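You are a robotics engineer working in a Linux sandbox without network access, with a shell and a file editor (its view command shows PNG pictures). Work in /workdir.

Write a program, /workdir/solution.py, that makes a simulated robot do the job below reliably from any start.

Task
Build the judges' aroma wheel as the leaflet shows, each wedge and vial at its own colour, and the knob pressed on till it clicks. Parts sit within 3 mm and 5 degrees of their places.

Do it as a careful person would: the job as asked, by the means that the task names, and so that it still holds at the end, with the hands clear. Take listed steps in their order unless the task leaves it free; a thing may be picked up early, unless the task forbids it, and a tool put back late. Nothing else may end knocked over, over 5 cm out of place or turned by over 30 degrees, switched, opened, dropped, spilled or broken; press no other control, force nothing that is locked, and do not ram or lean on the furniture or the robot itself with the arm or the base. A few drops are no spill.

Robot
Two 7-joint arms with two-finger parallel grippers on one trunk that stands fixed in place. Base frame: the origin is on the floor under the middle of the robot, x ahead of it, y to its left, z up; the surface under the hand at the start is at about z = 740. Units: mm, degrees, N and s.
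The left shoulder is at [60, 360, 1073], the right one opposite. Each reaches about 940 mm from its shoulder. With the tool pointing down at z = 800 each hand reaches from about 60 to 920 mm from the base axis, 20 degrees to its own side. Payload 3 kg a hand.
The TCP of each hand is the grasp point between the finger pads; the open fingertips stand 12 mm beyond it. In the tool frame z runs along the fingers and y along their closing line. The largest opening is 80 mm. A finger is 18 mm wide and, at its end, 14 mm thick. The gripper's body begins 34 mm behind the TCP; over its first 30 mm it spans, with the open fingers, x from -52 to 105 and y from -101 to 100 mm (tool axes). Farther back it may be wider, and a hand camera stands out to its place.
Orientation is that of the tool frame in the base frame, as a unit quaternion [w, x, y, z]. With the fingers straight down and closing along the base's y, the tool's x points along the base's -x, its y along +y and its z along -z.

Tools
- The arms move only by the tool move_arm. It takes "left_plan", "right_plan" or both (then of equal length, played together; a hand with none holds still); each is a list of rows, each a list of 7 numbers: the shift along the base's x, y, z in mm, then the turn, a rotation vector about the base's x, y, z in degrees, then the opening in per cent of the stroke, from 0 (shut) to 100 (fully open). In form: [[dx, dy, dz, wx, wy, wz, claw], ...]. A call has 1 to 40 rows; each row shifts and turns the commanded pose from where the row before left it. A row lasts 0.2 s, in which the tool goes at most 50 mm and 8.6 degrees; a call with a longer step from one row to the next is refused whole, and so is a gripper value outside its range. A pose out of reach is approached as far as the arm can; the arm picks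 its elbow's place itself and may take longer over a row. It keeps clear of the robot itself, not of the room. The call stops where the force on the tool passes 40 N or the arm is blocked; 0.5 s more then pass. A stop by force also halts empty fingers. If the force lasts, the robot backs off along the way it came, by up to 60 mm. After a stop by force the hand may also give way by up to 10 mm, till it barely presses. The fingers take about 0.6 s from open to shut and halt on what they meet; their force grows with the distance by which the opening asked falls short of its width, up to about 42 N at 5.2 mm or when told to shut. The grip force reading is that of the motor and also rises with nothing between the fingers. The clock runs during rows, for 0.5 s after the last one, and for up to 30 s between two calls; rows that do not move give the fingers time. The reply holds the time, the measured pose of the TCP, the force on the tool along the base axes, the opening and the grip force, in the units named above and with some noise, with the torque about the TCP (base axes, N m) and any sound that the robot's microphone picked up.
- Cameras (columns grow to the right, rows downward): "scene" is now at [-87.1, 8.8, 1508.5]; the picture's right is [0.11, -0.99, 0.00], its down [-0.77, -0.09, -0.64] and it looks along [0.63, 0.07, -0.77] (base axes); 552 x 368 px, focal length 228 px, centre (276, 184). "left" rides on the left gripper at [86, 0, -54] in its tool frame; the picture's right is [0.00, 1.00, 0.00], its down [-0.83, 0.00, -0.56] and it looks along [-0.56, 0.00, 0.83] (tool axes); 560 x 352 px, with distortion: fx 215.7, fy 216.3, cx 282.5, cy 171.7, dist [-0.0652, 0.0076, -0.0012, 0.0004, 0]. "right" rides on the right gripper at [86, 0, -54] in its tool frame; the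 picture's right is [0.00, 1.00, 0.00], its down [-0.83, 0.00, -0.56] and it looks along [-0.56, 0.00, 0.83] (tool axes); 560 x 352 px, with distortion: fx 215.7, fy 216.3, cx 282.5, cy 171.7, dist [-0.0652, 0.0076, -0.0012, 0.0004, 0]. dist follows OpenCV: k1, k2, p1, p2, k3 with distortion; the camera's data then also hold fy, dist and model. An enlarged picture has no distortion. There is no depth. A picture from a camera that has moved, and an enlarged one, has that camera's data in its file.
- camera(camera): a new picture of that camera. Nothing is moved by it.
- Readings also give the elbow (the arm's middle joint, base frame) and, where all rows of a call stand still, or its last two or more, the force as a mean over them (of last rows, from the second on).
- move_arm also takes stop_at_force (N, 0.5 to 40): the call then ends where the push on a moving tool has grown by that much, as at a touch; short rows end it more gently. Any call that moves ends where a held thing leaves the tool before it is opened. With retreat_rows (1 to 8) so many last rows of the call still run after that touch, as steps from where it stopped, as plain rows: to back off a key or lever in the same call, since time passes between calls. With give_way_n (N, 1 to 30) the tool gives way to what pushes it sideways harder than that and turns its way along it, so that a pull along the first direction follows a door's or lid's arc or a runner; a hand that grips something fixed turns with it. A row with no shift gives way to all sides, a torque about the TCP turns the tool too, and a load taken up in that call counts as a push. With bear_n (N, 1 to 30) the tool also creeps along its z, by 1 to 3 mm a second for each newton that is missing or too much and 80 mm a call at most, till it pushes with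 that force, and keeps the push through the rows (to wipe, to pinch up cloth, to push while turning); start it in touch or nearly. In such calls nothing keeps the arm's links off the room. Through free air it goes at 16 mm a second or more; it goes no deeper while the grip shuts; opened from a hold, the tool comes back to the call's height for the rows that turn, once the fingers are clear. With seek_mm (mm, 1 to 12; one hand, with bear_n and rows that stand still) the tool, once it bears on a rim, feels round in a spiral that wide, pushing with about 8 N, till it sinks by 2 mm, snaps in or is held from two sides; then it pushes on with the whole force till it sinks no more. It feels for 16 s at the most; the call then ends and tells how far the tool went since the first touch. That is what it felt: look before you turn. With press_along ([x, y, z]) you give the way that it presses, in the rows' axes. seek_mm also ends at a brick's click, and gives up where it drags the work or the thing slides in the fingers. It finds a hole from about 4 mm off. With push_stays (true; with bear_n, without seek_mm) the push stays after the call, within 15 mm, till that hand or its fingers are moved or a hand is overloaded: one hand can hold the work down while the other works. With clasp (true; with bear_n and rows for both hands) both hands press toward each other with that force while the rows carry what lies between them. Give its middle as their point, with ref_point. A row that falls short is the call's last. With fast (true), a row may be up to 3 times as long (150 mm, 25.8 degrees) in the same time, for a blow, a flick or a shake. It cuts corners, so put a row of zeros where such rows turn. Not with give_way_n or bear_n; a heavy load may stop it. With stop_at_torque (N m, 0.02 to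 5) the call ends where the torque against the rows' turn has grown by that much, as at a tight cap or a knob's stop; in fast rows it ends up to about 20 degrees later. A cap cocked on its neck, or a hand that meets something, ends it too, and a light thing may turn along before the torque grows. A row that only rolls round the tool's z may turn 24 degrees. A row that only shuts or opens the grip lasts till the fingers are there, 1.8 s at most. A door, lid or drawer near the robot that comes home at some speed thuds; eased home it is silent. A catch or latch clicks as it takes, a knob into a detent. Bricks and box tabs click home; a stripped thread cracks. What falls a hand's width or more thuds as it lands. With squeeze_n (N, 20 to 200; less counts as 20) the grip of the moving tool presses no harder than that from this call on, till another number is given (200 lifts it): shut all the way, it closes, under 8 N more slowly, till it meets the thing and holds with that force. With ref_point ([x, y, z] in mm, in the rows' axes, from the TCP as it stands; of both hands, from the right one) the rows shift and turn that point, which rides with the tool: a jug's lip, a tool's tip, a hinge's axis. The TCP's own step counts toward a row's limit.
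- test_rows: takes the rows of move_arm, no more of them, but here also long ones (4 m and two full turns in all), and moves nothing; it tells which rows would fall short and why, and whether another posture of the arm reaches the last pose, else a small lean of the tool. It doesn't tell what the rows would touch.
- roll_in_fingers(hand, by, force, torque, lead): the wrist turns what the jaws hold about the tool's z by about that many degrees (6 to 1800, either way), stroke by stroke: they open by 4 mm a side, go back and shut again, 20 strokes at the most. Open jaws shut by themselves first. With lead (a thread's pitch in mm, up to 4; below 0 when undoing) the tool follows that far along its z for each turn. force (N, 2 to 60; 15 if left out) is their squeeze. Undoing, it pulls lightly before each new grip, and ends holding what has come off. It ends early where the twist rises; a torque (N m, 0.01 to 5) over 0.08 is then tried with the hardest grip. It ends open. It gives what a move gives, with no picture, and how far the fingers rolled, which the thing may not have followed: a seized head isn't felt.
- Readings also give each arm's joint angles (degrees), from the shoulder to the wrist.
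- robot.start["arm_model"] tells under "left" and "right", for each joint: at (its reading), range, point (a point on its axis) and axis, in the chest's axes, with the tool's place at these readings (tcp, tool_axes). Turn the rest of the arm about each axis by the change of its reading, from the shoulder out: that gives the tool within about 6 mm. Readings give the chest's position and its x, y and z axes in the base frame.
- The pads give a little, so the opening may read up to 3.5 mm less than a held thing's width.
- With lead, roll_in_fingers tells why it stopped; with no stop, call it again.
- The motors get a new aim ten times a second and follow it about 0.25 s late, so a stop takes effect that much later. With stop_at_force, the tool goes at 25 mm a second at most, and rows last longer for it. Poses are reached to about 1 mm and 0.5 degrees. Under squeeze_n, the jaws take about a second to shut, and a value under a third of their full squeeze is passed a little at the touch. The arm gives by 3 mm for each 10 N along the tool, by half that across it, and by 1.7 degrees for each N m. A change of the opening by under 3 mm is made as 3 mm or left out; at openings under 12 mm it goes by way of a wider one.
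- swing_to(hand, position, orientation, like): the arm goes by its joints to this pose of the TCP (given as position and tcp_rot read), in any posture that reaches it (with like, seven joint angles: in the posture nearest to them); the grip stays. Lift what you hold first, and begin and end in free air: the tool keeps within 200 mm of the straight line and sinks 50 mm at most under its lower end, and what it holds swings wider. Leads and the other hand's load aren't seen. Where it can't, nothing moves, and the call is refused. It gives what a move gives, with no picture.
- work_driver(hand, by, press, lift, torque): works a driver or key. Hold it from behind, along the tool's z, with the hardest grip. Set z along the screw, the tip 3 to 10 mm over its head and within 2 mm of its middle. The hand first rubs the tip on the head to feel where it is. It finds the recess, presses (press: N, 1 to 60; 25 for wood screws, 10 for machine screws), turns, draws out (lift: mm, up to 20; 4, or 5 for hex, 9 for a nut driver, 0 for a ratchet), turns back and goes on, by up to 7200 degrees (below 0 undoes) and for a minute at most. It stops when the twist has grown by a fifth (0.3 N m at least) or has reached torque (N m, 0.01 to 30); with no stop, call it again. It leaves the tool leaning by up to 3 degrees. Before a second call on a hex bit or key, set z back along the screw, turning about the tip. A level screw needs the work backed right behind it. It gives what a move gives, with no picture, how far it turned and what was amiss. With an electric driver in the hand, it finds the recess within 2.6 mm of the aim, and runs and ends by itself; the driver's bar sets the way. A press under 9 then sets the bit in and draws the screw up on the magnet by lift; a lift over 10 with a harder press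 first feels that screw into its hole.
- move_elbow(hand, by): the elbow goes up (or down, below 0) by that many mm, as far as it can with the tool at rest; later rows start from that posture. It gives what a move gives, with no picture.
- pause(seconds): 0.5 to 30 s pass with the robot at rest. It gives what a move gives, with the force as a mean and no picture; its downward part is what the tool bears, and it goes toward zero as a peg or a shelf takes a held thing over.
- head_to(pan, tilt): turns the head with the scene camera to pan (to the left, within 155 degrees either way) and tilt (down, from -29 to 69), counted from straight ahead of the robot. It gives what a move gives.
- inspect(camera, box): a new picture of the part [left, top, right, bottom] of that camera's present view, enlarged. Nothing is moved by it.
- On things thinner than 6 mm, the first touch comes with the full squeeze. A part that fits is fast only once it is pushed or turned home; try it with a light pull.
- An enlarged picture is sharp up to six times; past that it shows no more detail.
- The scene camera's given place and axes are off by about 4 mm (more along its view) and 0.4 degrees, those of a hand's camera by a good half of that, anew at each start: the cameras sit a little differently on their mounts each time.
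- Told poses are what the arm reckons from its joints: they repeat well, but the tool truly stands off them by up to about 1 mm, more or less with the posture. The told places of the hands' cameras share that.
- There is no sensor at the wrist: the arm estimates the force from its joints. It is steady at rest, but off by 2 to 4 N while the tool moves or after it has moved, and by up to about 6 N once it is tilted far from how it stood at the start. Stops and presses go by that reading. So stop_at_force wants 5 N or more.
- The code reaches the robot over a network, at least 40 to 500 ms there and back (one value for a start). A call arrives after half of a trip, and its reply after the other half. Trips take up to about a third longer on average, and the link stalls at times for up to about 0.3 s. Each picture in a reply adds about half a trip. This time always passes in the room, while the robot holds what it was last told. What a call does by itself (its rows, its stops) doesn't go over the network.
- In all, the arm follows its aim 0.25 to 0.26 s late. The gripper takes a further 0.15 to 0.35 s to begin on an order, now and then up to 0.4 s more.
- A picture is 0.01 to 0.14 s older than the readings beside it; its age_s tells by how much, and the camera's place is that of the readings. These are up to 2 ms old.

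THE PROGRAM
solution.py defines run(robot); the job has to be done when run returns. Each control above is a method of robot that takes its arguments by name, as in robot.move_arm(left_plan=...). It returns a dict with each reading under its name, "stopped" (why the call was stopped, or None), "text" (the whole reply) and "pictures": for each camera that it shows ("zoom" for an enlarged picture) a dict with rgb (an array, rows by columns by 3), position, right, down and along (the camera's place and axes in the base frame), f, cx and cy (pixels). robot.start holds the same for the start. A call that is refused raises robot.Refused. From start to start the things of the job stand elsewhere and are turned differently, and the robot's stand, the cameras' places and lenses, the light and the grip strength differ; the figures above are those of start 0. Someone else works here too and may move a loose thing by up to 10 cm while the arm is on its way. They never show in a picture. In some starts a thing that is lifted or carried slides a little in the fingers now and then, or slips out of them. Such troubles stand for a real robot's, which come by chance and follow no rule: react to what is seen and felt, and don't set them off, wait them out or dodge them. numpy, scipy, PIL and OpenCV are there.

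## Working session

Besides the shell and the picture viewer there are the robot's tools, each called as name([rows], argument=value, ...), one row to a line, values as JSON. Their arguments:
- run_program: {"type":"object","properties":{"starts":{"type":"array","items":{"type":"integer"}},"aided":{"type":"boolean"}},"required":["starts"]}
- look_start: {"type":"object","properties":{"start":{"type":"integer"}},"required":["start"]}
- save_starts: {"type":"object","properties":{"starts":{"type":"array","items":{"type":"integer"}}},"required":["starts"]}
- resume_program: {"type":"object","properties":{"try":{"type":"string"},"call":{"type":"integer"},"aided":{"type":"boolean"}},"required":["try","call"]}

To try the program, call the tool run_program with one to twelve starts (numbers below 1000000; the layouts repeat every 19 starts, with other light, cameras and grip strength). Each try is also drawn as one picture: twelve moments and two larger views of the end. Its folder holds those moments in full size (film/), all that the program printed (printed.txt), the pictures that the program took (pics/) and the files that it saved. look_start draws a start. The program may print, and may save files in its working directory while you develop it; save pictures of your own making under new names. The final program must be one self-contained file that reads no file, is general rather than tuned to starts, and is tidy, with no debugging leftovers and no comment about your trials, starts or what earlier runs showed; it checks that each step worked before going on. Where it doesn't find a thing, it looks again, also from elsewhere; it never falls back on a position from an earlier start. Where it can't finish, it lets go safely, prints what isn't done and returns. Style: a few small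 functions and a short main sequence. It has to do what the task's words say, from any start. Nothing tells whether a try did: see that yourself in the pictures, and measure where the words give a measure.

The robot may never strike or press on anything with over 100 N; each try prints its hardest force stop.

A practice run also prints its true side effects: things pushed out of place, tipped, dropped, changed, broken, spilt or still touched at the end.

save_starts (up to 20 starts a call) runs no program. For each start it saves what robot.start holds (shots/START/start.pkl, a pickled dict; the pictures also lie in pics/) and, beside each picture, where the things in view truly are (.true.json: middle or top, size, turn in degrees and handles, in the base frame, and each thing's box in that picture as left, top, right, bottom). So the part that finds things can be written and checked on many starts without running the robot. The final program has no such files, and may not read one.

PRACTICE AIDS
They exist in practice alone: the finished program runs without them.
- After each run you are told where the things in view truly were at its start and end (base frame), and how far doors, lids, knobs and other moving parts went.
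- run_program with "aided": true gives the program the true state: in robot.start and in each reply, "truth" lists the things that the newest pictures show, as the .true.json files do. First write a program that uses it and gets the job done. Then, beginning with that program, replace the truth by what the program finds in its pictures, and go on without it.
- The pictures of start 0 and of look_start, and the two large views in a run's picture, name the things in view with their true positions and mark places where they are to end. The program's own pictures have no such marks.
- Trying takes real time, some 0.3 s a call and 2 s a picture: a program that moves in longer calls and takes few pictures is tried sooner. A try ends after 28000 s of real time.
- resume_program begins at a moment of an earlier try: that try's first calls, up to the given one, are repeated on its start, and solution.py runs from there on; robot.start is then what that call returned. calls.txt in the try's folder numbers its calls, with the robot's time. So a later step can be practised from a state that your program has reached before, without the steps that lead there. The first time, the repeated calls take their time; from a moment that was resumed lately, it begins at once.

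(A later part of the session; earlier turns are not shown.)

View /tmp/m.png

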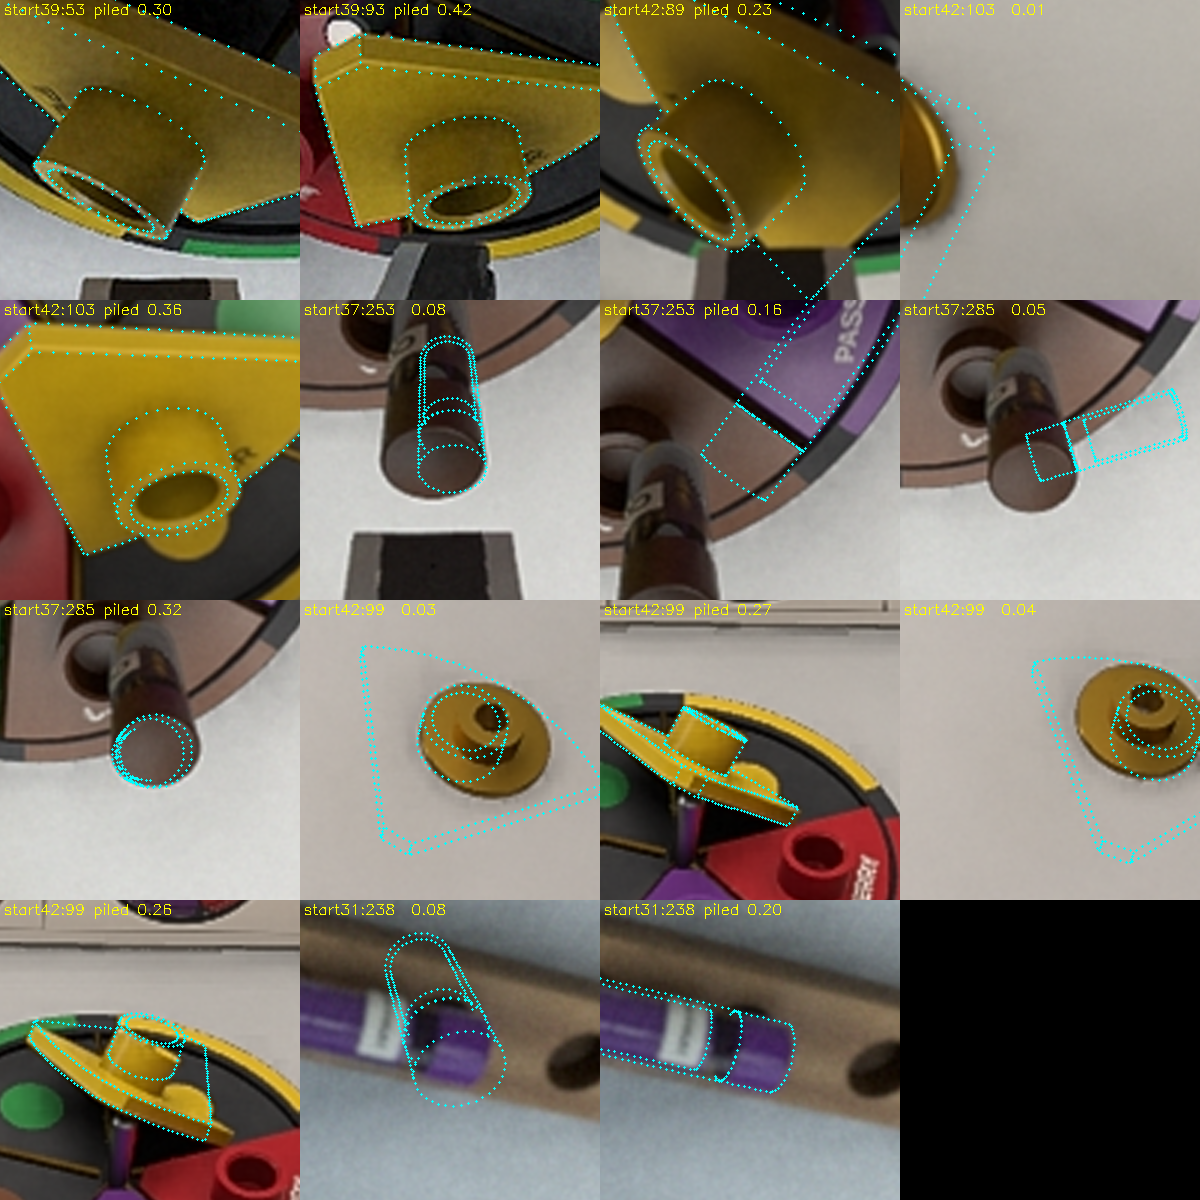

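```bash
cd /workdir && ls && wc -l src/*.py && cat src/a_geo.py
```

```text
build.py
data
dev.py
devlib.py
ev.sh
fitlib.py
meas.py
meas2.py
meas3.py
mont.py
pics
runs
shots
solution.py
src
start0
sub.py
t1.py
t10.py
t11.py
t12.py
t13.py
t14.py
t15.py
t16.py
t17.py
t18.py
t19.py
t2.py
t20.py
t21.py
t22.py
t23.py
t24.py
t25.py
t26.py
t3.py
t4.py
t5.py
t6.py
t7.py
t8.py
t9.py
tab.py
view.py
  162 src/a_geo.py
  152 src/b_vision.py
   99 src/c_find.py
  114 src/d_arm.py
  109 src/e_plan.py
  335 src/f_job.py
   75 src/z_debug.py
 1046 total
import collections
import contextlib
import functools
import itertools

import cv2
import numpy as np
from scipy.ndimage import gaussian_filter1d, map_coordinates, maximum_filter
from scipy.spatial import ConvexHull
from scipy.spatial.transform import Rotation

TABLE = 740.0
COLOURS = ("purple", "red", "yellow", "green", "brown")    # anticlockwise round the base
FLOOR, PLATE, SOCKET_AT = 14.0, 10.0, 63.0                 # pocket floor, wedge plate, socket radius


# ---------------------------------------------------------------- geometry

def frame(at=(0, 0, 0), yaw=0.0, pitch=0.0, roll=0.0):
    T = np.eye(4)
    T[:3, :3] = Rotation.from_euler("ZYX", [yaw, pitch, roll], degrees=True).as_matrix()
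    T[:3, 3] = at
    return T


def moved(T, by):
    return frame(by) @ T


def raised(T, by):
    return moved(T, (0, 0, by))


def carry(T, points):
    return np.asarray(points, float) @ T[:3, :3].T + T[:3, 3]


def heading(v):
    return np.degrees(np.arctan2(v[1], v[0]))


def wrap(angle):
    return (angle + 180) % 360 - 180


def arc(radius, z, at=(0, 0), span=(0, 360), n=37):
    a = np.radians(np.linspace(*span, n))
    return np.c_[at[0] + radius * np.cos(a), at[1] + radius * np.sin(a), np.full(n, z)]


def lathe(*profile):
    return np.vstack([arc(radius, z)[:-1] for z, radius in profile])


def block(xs, ys, zs):
    return np.array(list(itertools.product(xs, ys, zs)), float)


def samples(a, b, step):
    n = int(np.ceil(np.linalg.norm(b - a) / step))
    return a + np.outer((np.arange(n) + 0.5) / n, b - a)


class Shape:
    """A union of convex solids with painted lines.

    The first `tinted` solids carry its colour, the first `drawn` show their edges, and its `skin` is clear.
    """

    def __init__(self, solids, lines=(), tinted=None, drawn=None, step=3.0, skin=0.3):
        hulls = [ConvexHull(s) for s in solids]
        self.solids, self.tinted, self.skin = solids, solids[:tinted], skin
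        self.planes = [np.unique(h.equations.round(5), axis=0) for h in hulls]
        sides = [(a, b, np.zeros(3), np.zeros(3)) for line in lines for a, b in zip(line, line[1:])]
        for h in hulls[:drawn]:
            for i, k in itertools.product(range(len(h.simplices)), range(3)):
                n, m = h.equations[i, :3], h.equations[h.neighbors[i, k], :3]
                if i < h.neighbors[i, k] and n @ m < 0.9999:
                    sides.append((*h.points[np.delete(h.simplices[i], k)], n, m))
        self.edges = np.array([(p, (b - a) / np.linalg.norm(b - a), n, m)
                               for a, b, n, m in sides for p in samples(a, b, step)])
        self.points = np.vstack([*solids, self.edges[:, 0]])
        inside = [np.vstack([s.mean(0) + k * (s[::1 + len(s) // 30] - s.mean(0)) for k in (0.5, 0.8)]) for s in solids]
        self.bulk, self.core = np.vstack(inside), np.vstack(inside[:tinted])
        self.middle = np.mean([np.vstack(self.tinted).min(0), np.vstack(self.tinted).max(0)], 0)
        self.radius = np.linalg.norm(self.points - self.middle, axis=1).max()

    def entry(self, T, starts, ways, inset=0.0):
        """How far along each ray (in lengths of its way) the shape begins; inf for a miss."""
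        starts, ways = carry(np.linalg.inv(T), starts), ways @ T[:3, :3]
        first = np.full(len(ways), np.inf)
        for planes in self.planes:
            rate = ways @ planes[:, :3].T + 1e-9
            t = -(starts @ planes[:, :3].T + planes[:, 3] + inset) / rate
            near, far = np.where(rate < 0, t, 0).max(1), np.where(rate > 0, t, np.inf).min(1)
            first = np.where(near < far, np.minimum(first, near), first)
        return first

    def outline(self, T, eye, others=()):
        """Points and directions of the edges that can be seen from the eye."""
        p, way, n, m = self.edges.transpose(1, 0, 2)
        sight = carry(np.linalg.inv(T), eye) - p
        front, back = (n * sight).sum(1) >= 0, (m * sight).sum(1) >= 0
        keep = (front != back) | (front & ((n * m).sum(1) < 0.6))
        p, way = carry(T, p[keep]), way[keep] @ T[:3, :3].T
        for shape, where in [(self, T), *others]:
            keep = shape.entry(where, eye, p - eye, shape.skin) > 1
            p, way = p[keep], way[keep]
        return p, way


def wedge_shape():
    rim = np.vstack([arc(99.2, 0, (-SOCKET_AT, 0), (-34.7, 34.7), 13), [[-50.4, 6.4, 0], [-50.4, -6.4, 0]]])
    return Shape([np.vstack([rim, rim + [0, 0, PLATE]]), lathe((PLATE, 17), (29, 17))], [arc(13.5, 29)])


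def base_shape(wedges=()):
    """The base, with the sockets of the wedges that sit on it at these poses."""
    lines = [arc(4.5, 59, n=13), *(carry(T, arc(radius, 29, n=25)) for T in wedges for radius in (13.5, 17))]
    for a in range(0, 360, 72):
        lines.append(arc(16, FLOOR, arc(64, 0, span=(a, a), n=1)[0], n=25))
        inner, outer = (arc(r, 20.5, span=(a - 30, a + 30), n=21) for r in (103.7, 112.5))
        lines += [np.vstack([outer[:1], inner, outer[-1:]]), outer]
    return Shape([lathe((0, 113), (FLOOR, 113)), lathe((FLOOR, 6), (58, 6))], lines, drawn=0, step=5)


@functools.cache
def hand_shape(opening, whole=True):
    """The gripper in the tool frame; the whole of it includes the camera and the wrist."""
    g = opening / 2
    boxes = [((-9, 9), (s * g, s * (g + wide)), zs) for s in (1, -1) for wide, zs in ((14, (-8, 12)), (24, (-34, -8)))]
    boxes += [((-20, 20), (-101, 101), (-34, -50)), ((-28, 28), (-101, 101), (-55, -110)),
              ((-53, -28), (-18, 18), (-44, -84)), ((80, 110), (-22, 22), (-58, -85))]
    solids = [block(*(np.linspace(a, b, 2 + int(abs(b - a) / 19)) for a, b in box)) for box in boxes]
    return Shape(solids + [lathe((-110, 50), (-150, 90), (-260, 90))] if whole else solids[:5], step=100)


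PAD = np.array([(6.5, 13, 11.4), (6.5, 0, 11.4), (2.2, 0, 12.2), (-2.3, 0, 12.2), (-7, 0, 11.3), (-9, 0, 5.9),
                (-8.7, 0, -5.3), (-8.7, 9, -5.3)])
OPEN_PADS = Shape([block((-20, 20), (-101, 101), (-34, -50))],
                  [(PAD + [0, 40, 0]) * [1, s, 1] for s in (1, -1)], drawn=0, step=0.7)
SHEET = np.array([[0, -209, 1], [0, 209, 1], [152, 209, 263], [152, -209, 263], [0, -209, 1]], float)
SHAPES = {
    "base": base_shape(),
    "wedge": wedge_shape(),
    "hub": Shape([lathe((0, 27), (4.6, 27)), lathe((4.6, 14), (20, 14))], [arc(7.2, 20, n=19)]),
    "knob": Shape([lathe((0, 13.3), (5, 13.5), (20, 8.5)), lathe((10, 10.5), (38, 7.8)),
                   lathe((32, 7.5), (43, 15), (55.5, 15), (59, 12.5), (60, 10))], [arc(6.5, 0, n=19)], step=2),
    "vial": Shape([lathe((45.8, 10.8), (62, 10.8)), lathe((0.9, 10.8), (45.8, 11)), lathe((2, 9.25), (37.5, 9.25))],
                  tinted=1, step=2, skin=2.2),
    "rack": Shape([block((-130, 130), (-22, 22), (0, 22))],
                  [arc(12, 22, (x, 0), n=13) for x in range(-104, 105, 52)], step=6),
    "leaflet": Shape([np.vstack([SHEET, SHEET * [1.3, 1, 0]])], [SHEET], drawn=0, step=10),
}


def kind(name):
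    return name.split()[-1]


def shape_of(name):
    return SHAPES[kind(name)]
```

```bash
cd /workdir && cat src/b_vision.py src/c_find.py
```

```text
# ---------------------------------------------------------------- vision

HUES = {"purple": (-81, 18), "red": (-3, 9), "yellow": (50, 9), "green": (133, 22), "brown": (19, 5),
        "hub": (48, 14), "knob": (36, 7), "rack": (28, 5)}


class View:
    """An undistorted picture with its camera."""

    def __init__(self, picture, pose=None, blind=()):
        self.pose = frame(picture["position"]) if pose is None else pose
        if pose is None:
            self.pose[:3, :3] = Rotation.from_matrix(np.c_[picture["right"], picture["down"], picture["along"]]).as_matrix()
        self.axes, self.eye = self.pose[:3, :3].T, self.pose[:3, 3]
        self.f, self.centre = picture["f"], np.array([picture["cx"], picture["cy"]]) - 0.5
        self.rgb = np.array(picture["rgb"], np.float32)
        self.blind = list(blind)    # shapes that hide part of the picture

    def project(self, points):
        p = (np.atleast_2d(points) - self.eye) @ self.axes.T
        return self.centre + self.f * p[..., :2] / np.maximum(p[..., 2:], 1)

    def lift(self, pixel, z):
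        """The point at height z that the pixel shows."""
        way = np.r_[(np.asarray(pixel) - self.centre) / self.f, 1] @ self.axes
        return self.eye + way * (z - self.eye[2]) / min(way[2], -1e-3)

    def scale(self, point):
        return self.f / max((point - self.eye) @ self.axes[2], 1)

    def shows(self, points, margin=2):
        uv = self.project(points)
        return ((uv > margin) & (uv < np.array(self.rgb.shape[1::-1]) - 1 - margin)).all(1)

    def read(self, image, points, *layer):
        u, v = self.project(points).round().astype(int).transpose(-1, *range(points.ndim - 1))
        return image[(*layer, v.clip(0, len(self.rgb) - 1), u.clip(0, self.rgb.shape[1] - 1))]

    @functools.lru_cache(8)
    def tint(self, name):
        """How well each pixel has the thing's colour, with the table taken as white."""
        light = self.rgb.sum(2)
        grey = np.ptp(self.rgb, axis=2) < 0.12 * light
        white = np.median(self.rgb[grey & (light >= np.percentile(light[grey], 70))], axis=0)
        hsv = cv2.cvtColor(cv2.GaussianBlur(self.rgb, (0, 0), 0.8) / white.astype(np.float32), cv2.COLOR_RGB2HSV)
        hue, width = HUES[name.split()[0]]
        return np.clip(2 - abs(wrap(hsv[..., 0] - hue)) / width, 0, 1) * np.clip(hsv[..., 1] * 10 - 0.8, 0, 1)

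    @functools.lru_cache(6)
    def edge_maps(self, blur):
        """Edge strength, from 0 to 1, for eight directions of the normal."""
        smooth = cv2.GaussianBlur(self.rgb, (0, 0), blur)
        gy, gx = np.gradient(smooth * blur, axis=(0, 1))
        angles = np.arange(8, dtype=np.float32) * np.pi / 8
        slopes = np.stack([np.linalg.norm(gx * np.cos(a) + gy * np.sin(a), axis=2) for a in angles])
        maps = np.maximum(slopes - np.roll(slopes, 4, axis=0), 0) / (slopes.max(0) + 6)
        maps[:, [0, -1]] = maps[:, :, [0, -1]] = 0.2
        return maps


def in_sight(view, shape, T, others):
    """The share of the shape's outline that the picture shows."""
    seen = shape.outline(T, view.eye, [*others, *view.blind])[0]
    return view.shows(seen).sum() / len(shape.outline(T, view.eye)[0])


def nearest_edges(view, points, ways, window):
    """For each model point: its pixel, the normal there, the shift to the picture's edge, its strength."""
    uv = view.project(points)
    normal = (view.project(points + 0.1 * ways) - uv)[:, ::-1] * [1, -1]
    normal /= np.linalg.norm(normal, axis=1, keepdims=True) + 1e-9
    steps = np.arange(-np.ceil(2 * window) - 3, np.ceil(2 * window) + 3.1, 0.5)
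    at = (uv[:, None] + steps[:, None] * normal[:, None]).transpose(2, 0, 1)[::-1]
    colours = np.stack([map_coordinates(view.rgb[..., k], at, order=1, mode="nearest") for k in range(3)], -1)
    slope = np.linalg.norm(gaussian_filter1d(colours, 1.6, axis=1, order=1), axis=2) * 2
    peaks = np.where(slope >= maximum_filter(slope, (1, 3)), slope, 0)
    k = (np.sqrt(peaks) * np.exp(-0.5 * (steps / window) ** 2))[:, 1:-1].argmax(1) + 1
    a, b, c = (slope[np.arange(len(k)), k + i] for i in (-1, 0, 1))
    return uv, normal, steps[k] + 0.25 * (a - c) / np.minimum(a - 2 * b + c, -1e-6), b


def twisted(T, twist, pivot):
    """T shifted (mm) and turned (degrees) by the twist, which is given in the pivot's frame."""
    step = frame(twist[:3])
    step[:3, :3] = Rotation.from_rotvec(twist[3:], degrees=True).as_matrix()
    return pivot @ step @ np.linalg.inv(pivot) @ T


def refine(view, shape, T, spread, others=(), reach=4.0, pivot=None):
    """Fit the shape's edges to the picture. Returns the pose and the share of edges that were found."""
    pivot = frame(carry(T, shape.middle)) if pivot is None else pivot
    scale, twist = view.scale(carry(T, shape.middle)), np.zeros(6)
    fine = max(0.8, 0.35 * scale)
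    for window in np.geomspace(max(reach * scale, fine), fine, 6):
        now = twisted(T, twist, pivot)
        points, ways = shape.outline(now, view.eye, [*others, *view.blind])
        inside = view.shows(points)
        if inside.sum() < 12:
            return T, 0.0
        points, ways = points[inside], ways[inside]
        uv, normal, shift, strength = nearest_edges(view, points, ways, window)
        J = np.stack([((view.project(carry(twisted(np.eye(4), d, pivot), points)) - uv) * normal).sum(1)
                      for d in 0.01 * np.eye(6)], 1) / 0.01
        step = np.zeros(6)
        for soft in (1.5, 1, 0.6, 0.5):
            weight = np.minimum(strength / 8, 1) / (1 + ((shift - J @ step) / (soft * window)) ** 2) ** 2
            weight *= 60 / len(shift) / fine ** 2
            prior = 1 / np.square(spread)
            step = np.linalg.solve(J.T @ (J * weight[:, None]) + np.diag(prior), J.T @ (weight * shift) - prior * twist)
        twist += step
    found = (abs(shift - J @ step) < 1.3 * fine) * np.clip(strength / 3 - 0.6, 0, 1)
    return twisted(T, twist, pivot), found.mean()


def slide(view, name, T, reach, others=(), count=150):
    """Try level shifts of the pose within reach. Returns the best score and pose."""
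    shape, middle = shape_of(name), carry(T, shape_of(name).middle)
    points, ways = shape.outline(T, view.eye, [*others, *view.blind])
    if len(points) < 12:
        return 0.0, T
    points, ways = points[::1 + len(points) // count], ways[::1 + len(points) // count]
    grid = np.linspace(-reach, reach, 2 * min(int(reach / 1.5), 10) + 1)
    shifts, score = block(grid, grid, (0,))[:, None], 1
    if name.split()[0] in HUES:
        out = points[::2] + 5 * (points[::2] - middle) / np.linalg.norm(points[::2] - middle, axis=1)[:, None]
        for other, where in [(shape, T), *(o for o in others if o[0] is SHAPES["rack"])]:
            out = out[np.isinf(other.entry(where, view.eye, out - view.eye))]
        core = carry(T, shape.core[::1 + 2 * len(shape.core) // count])
        inner, outer = (view.read(view.tint(name), p + shifts).sum(1) / max(len(p), 1) for p in (core, out))
        best = np.argsort(0.5 * outer - inner)[:120]
        shifts, score = shifts[best], np.maximum(inner - 0.5 * outer, 0)[best]
    bins = np.round(heading((view.project(points + 0.1 * ways) - view.project(points)).T) / 22.5 + 4).astype(int) % 8
    blur = 0.7 * np.ptp(grid[:2]) * view.scale(middle)
    score = score * view.read(view.edge_maps(1 if blur < 1.5 else 2 if blur < 3 else 4), points + shifts, bins).mean(1)
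    return score.max(), moved(T, shifts[score.argmax(), 0])


def blobs(view, name, z, others, piled):
    """Points at height z where the picture shows the thing's colour in a patch of its size, best first."""
    tint, weight = view.tint(name), np.ones(view.rgb.shape[:2], np.float32)
    for shape, T in others:
        for solid in shape.solids:
            hull = cv2.convexHull(view.project(carry(T, solid)).clip(-4000, 4000).astype(np.int32))
            cv2.fillConvexPoly(weight, hull, 0 if shape is SHAPES["leaflet"] else 1 if piled else 0 if shape is SHAPES["base"] else 0.45)
    tint = tint * weight
    size = 0.3 * np.ptp(np.vstack(shape_of(name).tinted), axis=0)[:2].prod() ** 0.5
    size *= view.scale(view.lift(np.array(view.rgb.shape[1::-1]) / 2, z))
    heat = cv2.GaussianBlur(tint, (0, 0), size) - 0.5 * cv2.GaussianBlur(tint, (0, 0), 3 * size)
    v, u = np.nonzero((heat > 0.1) & (heat == maximum_filter(heat, int(3 * size) + 1)))
    return [view.lift((u[k], v[k]), z) for k in np.argsort(-heat[v, u])]


# ---------------------------------------------------------------- finding things

UPRIGHT = np.eye(4)
RESTS = {    # the ways a thing can rest on the table, the turns to try for each, and how likely it is
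    "wedge": [(UPRIGHT, range(0, 360, 12), 1)],
    "hub": [(UPRIGHT, [0], 1)],
    "knob": [(frame((0, 0, 13.4), pitch=88.3), range(0, 360, 15), 1), (UPRIGHT, [0], 1)],
    "vial": [(UPRIGHT, [0], 1), (frame((0, 0, 10.8), pitch=89.7), range(0, 360, 15), 0.7)],
    "rack": [(UPRIGHT, range(0, 180, 5), 1)],
}
ON_TABLE = (20, 20, 0.5, 0.1, 0.1, 15)    # how far a fit may shift and turn a resting thing
PILED, LEANS = (10, 10, 2, 8, 8, 15), (0, 18, -18, 36, -36)
FAINT, FAIR, GOOD, SURE = 0.08, 0.21, 0.35, 0.5    # scores of a match


def placed(world, *without):
    return [(shape_of(name), T) for name, T in world.items() if name not in without]


def in_rack(name, T, world):
    if kind(name) != "vial" or T[2, 2] < 0.9 or "rack" not in world:
        return False
    return (abs(carry(np.linalg.inv(world["rack"]), T[:3, 3])[:2]) < (120, 18)).all()


def can_rest(name, T, world):
    """Whether the thing would neither stand where another one is nor float."""
    others = placed(world, name, "rack" if in_rack(name, T, world) else name)
    bulk, points = carry(T, shape_of(name).bulk), carry(T, shape_of(name).points)
    buried = max(np.isfinite(shape.entry(where, bulk, bulk * 0 + [0, 0, 1], inset=1)).mean() for shape, where in others)
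    gap = min(shape.entry(where, points, points * 0 - [0, 0, 1], inset=-6).min() for shape, where in others)
    return buried < 0.2 and (gap < 8 or abs(points[:, 2].min() - TABLE) < 7)


def match(view, name, T, others, reach, spread=ON_TABLE):
    """Fit the thing near the given pose. Returns the score and the pose."""
    T = slide(view, name, T, reach, others)[1]
    T, found = refine(view, shape_of(name), T, spread, others, reach=2.5)
    return found * slide(view, name, T, 0, others)[0] * min(in_sight(view, shape_of(name), T, others) / 0.55, 1) ** 2, T


def guesses(view, name, world, attitudes, level):
    """Rough poses for the thing at each patch of its colour, resting at this level in one of the attitudes."""
    shape, others = shape_of(name), placed(world, name)
    spots = blobs(view, name, level + carry(attitudes[0], shape.middle)[2], others, level > TABLE)
    for spot in [at for at in spots if view.eye[2] - at[2] > 0.48 * np.linalg.norm(view.eye - at)][:4]:
        poses = [moved(T, spot - carry(T, shape.middle)) for T in attitudes]
        trials = sorted((slide(view, name, T, 0.45 * shape.radius, count=60) for T in poses), key=lambda t: -t[0])
        yield from (slide(view, name, T, 0.45 * shape.radius, others) for _, T in trials[:4])


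def search(view, name, world):
    """The best pose for the thing on the table or in the rack, and its score."""
    best = 0.0, None
    for rest, turns, odds in RESTS[kind(name)]:
        for _, T in guesses(view, name, world, [frame(yaw=turn) @ rest for turn in turns], TABLE):
            score, T = match(view, name, raised(T, 5 * in_rack(name, T, world)), placed(world, name), 8)
            if odds * score > best[0] and can_rest(name, T, world):
                best = odds * score, T
            if best[0] > SURE:
                return best
    return best


def search_piled(view, name, world):
    """The best pose for a part that has fallen onto other things, and its score."""
    others, trials, fits = placed(world, name), [], [(0.0, None)]
    for rest, turns, _ in RESTS[kind(name)]:
        leans = [(p, r) for p in LEANS for r in (LEANS if rest is UPRIGHT else [0]) if np.hypot(p, r) < 45]
        attitudes = [frame((0, 0, 0), turn, *lean) @ rest for turn in turns for lean in leans]
        trials += [trial for level in (12, 23, 34, 44) for trial in guesses(view, name, world, attitudes, TABLE + level)]
    for _, T in sorted(trials, key=lambda t: -t[0])[:24]:
        score, T = match(view, name, match(view, name, T, others, 6, PILED)[1], others, 0, PILED)
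        if can_rest(name, T, world):
            fits.append((0.9 * score, T))
    return max(fits, key=lambda f: f[0])


def find_base(view):
    """The base is where the five colours lie round a centre, inside and on the rim."""
    tints = [cv2.GaussianBlur(view.tint(c), (0, 0), 1) for c in COLOURS]
    centres = block(np.arange(300, 950, 5), np.arange(-500, 500, 5), (TABLE,))
    best = -1.0, None
    for turn in range(0, 360, 6):
        marks = [carry(frame(yaw=turn + 72 * k), [[64, 0, FLOOR], [102, 37, 20], [102, -37, 20]]) for k in range(5)]
        score = np.prod([view.read(t, centres[:, None] + m) @ [0.6, 0.2, 0.2] for t, m in zip(tints, marks)], axis=0)
        if score.max() > best[0]:
            best = score.max(), frame(centres[score.argmax()], turn)
    return best[1]


def find_leaflet(view, base):
    """The leaflet leans behind the base and faces the robot."""
    trials = [slide(view, "leaflet", frame(base[:3, 3] + [x, y, 0], turn), 60)
              for x in (170, 290) for y in (-120, 0, 120) for turn in range(-18, 19, 4)]
    fits = [match(view, "leaflet", T, (), 15) for _, T in sorted(trials, key=lambda t: -t[0])[:4]]
    return max(fits, key=lambda f: f[0])[1]
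```

```bash
cd /workdir && cat src/d_arm.py src/e_plan.py
```

```text
# ---------------------------------------------------------------- the arms

DOWN = frame(pitch=180)
HOME_JOINTS = [-35, -33, 0, 153, 0, 45, -35]
WIDE, NEAR, FINGERS = [0, 0, 560, 352], [80, 50, 480, 300], [150, 200, 410, 350]    # parts of a hand's picture


def apart(A, B):
    """Distance and angle between two poses."""
    return np.linalg.norm((A - B)[:3, 3]), np.degrees(Rotation.from_matrix(A[:3, :3] @ B[:3, :3].T).magnitude())


class Arm:
    def __init__(self, robot, side):
        self.robot, self.side, self.sign = robot, side, 1 if side == "left" else -1
        self.shoulder = np.array([60, 360 * self.sign, 1073])
        self.home = frame((400, 600 * self.sign, 1080), pitch=-20) @ DOWN
        self.asked, self.camera = 80, None
        self.read(robot.start)

    def read(self, reply):
        w, *xyz = reply[self.side + "_tcp_rot"]
        self.pose = frame(reply[self.side + "_position"])
        self.pose[:3, :3] = Rotation.from_quat([*xyz, w]).as_matrix()
        self.opening, self.joints = reply[self.side + "_opening"], reply[self.side + "_joint angles"]
        return reply

    def strain(self, poses):
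        """How awkward each pose is for the arm; inf where it is out of reach."""
        x, y, z = np.einsum("...i,...ij->j...", self.shoulder - poses[..., :3, 3], poses[..., :3, :3])
        across, along = np.hypot(x, y) - 88, z + 207
        span = np.hypot(across, along)
        roll = abs(wrap(np.degrees(np.arctan2(y, x)) + 45 * self.sign))
        bend = 78 + np.degrees(np.arctan2(along, across) - np.arccos(np.clip((47520 + span ** 2) / (786 * span), -1, 1)))
        lean = np.degrees(np.arccos(np.clip(-poses[..., 2, 2], -1, 1)))
        cost = (lean / 25) ** 2 + (roll / 125) ** 4 + np.maximum(span - 660, 280 - span).clip(0) / 15
        return np.where((span > 240) & (span < 708) & (roll < 150) & (bend > 4) & (lean < 56), cost, np.inf)

    def between(self, start, goal, step):
        """Poses from start to goal, turning the way that the wrist allows."""
        ends = np.array([[*T[:3, 3], *Rotation.from_matrix((T @ DOWN)[:3, :3]).as_euler("ZYX", degrees=True)]
                         for T in (start, goal)])
        middle = heading((ends[:, :3] - self.shoulder).T) - 45 * self.sign
        ends[:, 3] = middle + wrap(ends[:, 3] - middle)
        way = ends[1] - ends[0]
        n = int(max(np.linalg.norm(way[:3]) / step, 1.05 * np.linalg.norm(way[3:]) / 8.2)) + 1
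        return [frame(p[:3], *p[3:]) @ DOWN for p in np.linspace(*ends, n + 1)]

    def rows(self, poses):
        poses = np.array(poses)
        turns = Rotation.from_matrix(poses[1:, :3, :3] @ poses[:-1, :3, :3].transpose(0, 2, 1)).as_rotvec(degrees=True)
        return np.c_[np.diff(poses[:, :3, 3], axis=0), turns, np.full(len(turns), self.asked / 0.8)].tolist()

    def path(self, goals, step):
        return [T for a, b in zip([self.pose, *goals], goals) for T in self.between(a, b, step)]

    def can(self, *goals):
        poses = [self.pose]
        for goal in goals:
            poses += self.between(poses[-1], goal, 2000)[::-6][::-1]
        try:
            text = self.robot.test_rows(**{self.side + "_plan": self.rows(poses)})["text"]
            if "short" in text: note(len(poses), text[:300], self.joints, *[twist_of(T @ DOWN) for T in goals[1::3]])  #D
            return "short" not in text
        except self.robot.Refused:
            return False

    def move(self, *goals, step=45, **options):
        """Go through the goals. Returns whether the arm got there without a stop."""
        rows = self.rows(self.path(goals, step) + [goals[-1]])
        for k in range(0, len(rows), 40):
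            reply = self.read(self.robot.move_arm(**{self.side + "_plan": rows[k:k + 40]}, **options))
            note("  move", self.side, len(rows), options, self.pose[:3, 3], reply)  #D
            if reply["stopped"]:
                return False
        return True

    def stay(self, rows, **options):
        reply = self.read(self.robot.move_arm(**{self.side + "_plan": self.rows([self.pose] * (rows + 1))}, **options))
        note("  stay", self.side, self.asked, options, self.pose[:3, 3], self.opening, reply)  #D
        return reply

    def raise_elbow(self):
        """The elbow drifts aside on long ways; bring it back up."""
        if abs(self.joints[2]) < 22:
            return
        with contextlib.suppress(self.robot.Refused):
            if apart(self.pose, self.home)[0] > 20:
                self.read(self.robot.move_elbow(hand=self.side, by=300))
            else:
                *xyz, w = Rotation.from_matrix(self.home[:3, :3]).as_quat().tolist()
                self.read(self.robot.swing_to(hand=self.side, position=self.home[:3, 3].tolist(), orientation=[w, *xyz],
                                              like=HOME_JOINTS))
        note("  elbow", self.side, self.pose[:3, 3], self.joints)  #D

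    def grip(self, opening):
        self.asked = opening
        self.stay(2)

    def look(self, box):
        picture = self.robot.inspect(camera=self.side, box=box)["pictures"]["zoom"]
        return View(picture, self.pose @ self.camera, [(hand_shape(round(self.opening), False), self.pose)])

    def calibrate(self):
        """Measure how the camera sits on the hand by the open finger pads; unseen, its told place counts."""
        if self.opening < 79: self.grip(80)  #D
        view = View(self.robot.inspect(camera=self.side, box=FINGERS)["pictures"]["zoom"])
        fits = [refine(view, OPEN_PADS, raised(self.pose, z), (2, 2, 2.5, 0.3, 0.3, 0.3), reach=3, pivot=view.pose)
                for z in (0, -4, 4)]
        seen, found = max(fits, key=lambda f: f[1])
        self.camera = np.linalg.inv(seen if found > 0.7 else self.pose) @ view.pose
        note("camera", self.side, self.camera[:3, 3], found)  #D


# ---------------------------------------------------------------- planning

GRIPS = {    # height of the grip on the part, its width there, and how deep the part goes into its seat
    "wedge": (26, 34, 7), "hub": (21, 28, 35), "knob": (50, 30, 15), "vial": (55, 22, 20)}
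SPINS, TIPS = np.arange(0, 360, 10), np.arange(-130, 131, 10)
GRASPS = np.array([[frame(yaw=spin, pitch=tip) @ DOWN for tip in TIPS] for spin in SPINS])
SLACK, HOVER = 14, 85    # how much wider than a part the fingers open; height of a look before a grasp
CELL, CORNER = 2.0, np.array([-200, -1100])


def relief(world, margin):
    """A height map of the table and its things, all grown by the margin."""
    heights = np.full((800, 1100), TABLE + 1.5, np.float32)
    for name, T in world.items():
        grown = max(margin, 25) if name == "leaflet" else margin
        extent = (carry(T, shape_of(name).points)[:, :2] - CORNER) / CELL
        low, high = (np.clip(e, 0, heights.shape).astype(int) for e in (extent.min(0) - grown, extent.max(0) + grown))
        cells = np.mgrid[low[0]:high[0], low[1]:high[1]].reshape(2, -1)
        starts = np.c_[(cells.T + 0.5) * CELL + CORNER, np.full(cells.shape[1], 1200)]
        top = 1200 - shape_of(name).entry(T, starts, starts * 0 + [0, 0, -1], inset=-grown)
        heights[tuple(cells)] = np.maximum(heights[tuple(cells)], top)
    return heights


def headroom(heights, points, poses):
    """For each pose, how far the points stay above the height map."""
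    x, y, z = (poses[:, :3, :3] @ points.T + poses[:, :3, 3:]).transpose(1, 0, 2)
    i, j = (((v - c) / CELL).astype(int).clip(0, n - 1) for v, c, n in zip((x, y), CORNER, heights.shape))
    return (z - heights[i, j]).min(1)


def grasps(name, T):
    """Tool poses that take the part across its round neck, by spin about its axis and tip about the closing line."""
    poses = T @ frame((0, 0, GRIPS[kind(name)][0])) @ GRASPS
    poses[..., 2, 3] = poses[..., 2, 3].clip(carry(T, shape_of(name).points)[:, 2].clip(TABLE).min() + 17.5)
    return poses


def grasp_costs(arms, maps, name, T):
    """The cost of each grasp of the part at pose T, for each arm."""
    poses = grasps(name, T)
    hovers = poses + raised(np.eye(4), HOVER) - np.eye(4)
    costs = np.array([np.maximum(arm.strain(poses), arm.strain(hovers)) for arm in arms])
    costs[:, abs(poses[..., 2, 1]) > 0.15] = np.inf
    some = np.isfinite(costs).any(0)
    hand = hand_shape(GRIPS[kind(name)][1] + SLACK).points
    for heights, penalty in maps:
        costs[:, some] += np.where(headroom(heights, hand, poses[some]) < 0, penalty, 0)
    return costs


def stopovers(world, heights, name, room):
    """Poses on free spots of the table in which the part can be set down to be taken anew."""
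    T, base = world[name], world["base"][:3, 3]
    spots = block(base[0] + np.arange(-270, 100, 60), base[1] + np.arange(-480, 481, 60), (TABLE,))
    disc = np.vstack([arc(r, 5) for r in np.arange(0, room, 15)])
    spots = spots[headroom(heights, disc, np.array([frame(s) for s in spots])) > 0]
    spots = spots[np.argsort(np.linalg.norm(spots - (T[:3, 3] + base - [200, 0, 0]) / 2, axis=1))[:16:2]]
    rests = [frame(yaw=turn) for turn in range(0, 360, 60)] if kind(name) == "wedge" else [UPRIGHT]
    if T[2, 2] < 0.7:
        rests += [frame(yaw=turn) @ rest @ frame((0, 0, -30)) for turn in range(0, 360, 60)
                  for rest, _, _ in RESTS[kind(name)] if rest[2, 2] < 0.7]
    return [moved(rest, spot) for spot in spots for rest in rests]


Move = collections.namedtuple("Move", "arm pick stop spin final")


def plan(arms, world, name, seat, luck=None, graze=0):
    """The first move of the cheapest way to the seat (with none, to a free spot), by up to two stopovers.

    If need be, the fingers may come `graze` mm nearer than is safe to what lies under the part.
    """
    others = {other: T for other, T in world.items() if other != name}
    maps = [(relief(others, margin), penalty) for margin, penalty in ((3.5, np.inf), (10, 2), (22, 1))]
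    stops = stopovers(world, maps[1][0], name, 130) if seat is None else [*stopovers(world, maps[1][0], name, 85), seat]
    if not stops:
        return None
    here = grasp_costs(arms, [(maps[0][0] - graze, np.inf), (maps[0][0], 8), *maps[1:]], name, world[name])
    here += [np.einsum("...ij,ij", grasps(name, world[name])[..., :3, :3], arm.pose[:3, :3]) / -8 for arm in arms]
    here += 0 if luck is None else luck.uniform(0, 3, here.shape) + luck.uniform(0, 4, (2, 1, 1))
    costs = np.array([grasp_costs(arms, maps, name, T) for T in stops])
    spins = costs.argmin(2) if kind(name) != "wedge" else None
    if spins is not None:
        costs = costs.min(2, keepdims=True)
    onward = np.zeros(len(stops))
    if seat is not None:
        costs[-1][..., abs(TIPS) > 30] = np.inf
        links = np.array([(costs + c).min((1, 2, 3)) for c in costs]) + 4
        onward = (links + np.r_[links[-1, :-1], 0]).min(1)
        onward[-1] = 0
    total = here + costs + onward[:, None, None, None]
    if np.isinf(total.min()):
        return None
    stop, a, spin, tip = np.unravel_index(total.argmin(), total.shape)
    turn = frame(yaw=0 if spins is None else SPINS[spins[stop, a, tip]] - SPINS[spin])
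    note("plan", name, arms[a].side, "cost", total.min(), "tip", TIPS[tip], "to", stops[stop][:3, 3], stops[stop][2, 2])  #D
    return Move(arms[a], grasps(name, world[name])[spin, tip], stops[stop], turn, stops[stop] is seat)


def route(arm, world, start, goal, load=None):
    """Up, across and down from start to goal, clear of the things with the hand and its load."""
    points = hand_shape(80).points if load is None else np.vstack([hand_shape(40).points, load])
    poses = np.array(arm.between(start, goal, 10))
    lack = -headroom(np.maximum(relief(world, 12), TABLE + 72), points, poses)
    level = (poses[:, 2, 3] + lack)[lack > 0].max(initial=0)
    return [raised(T, level - T[2, 3]) for T in (start, goal) if T[2, 3] < level]
```

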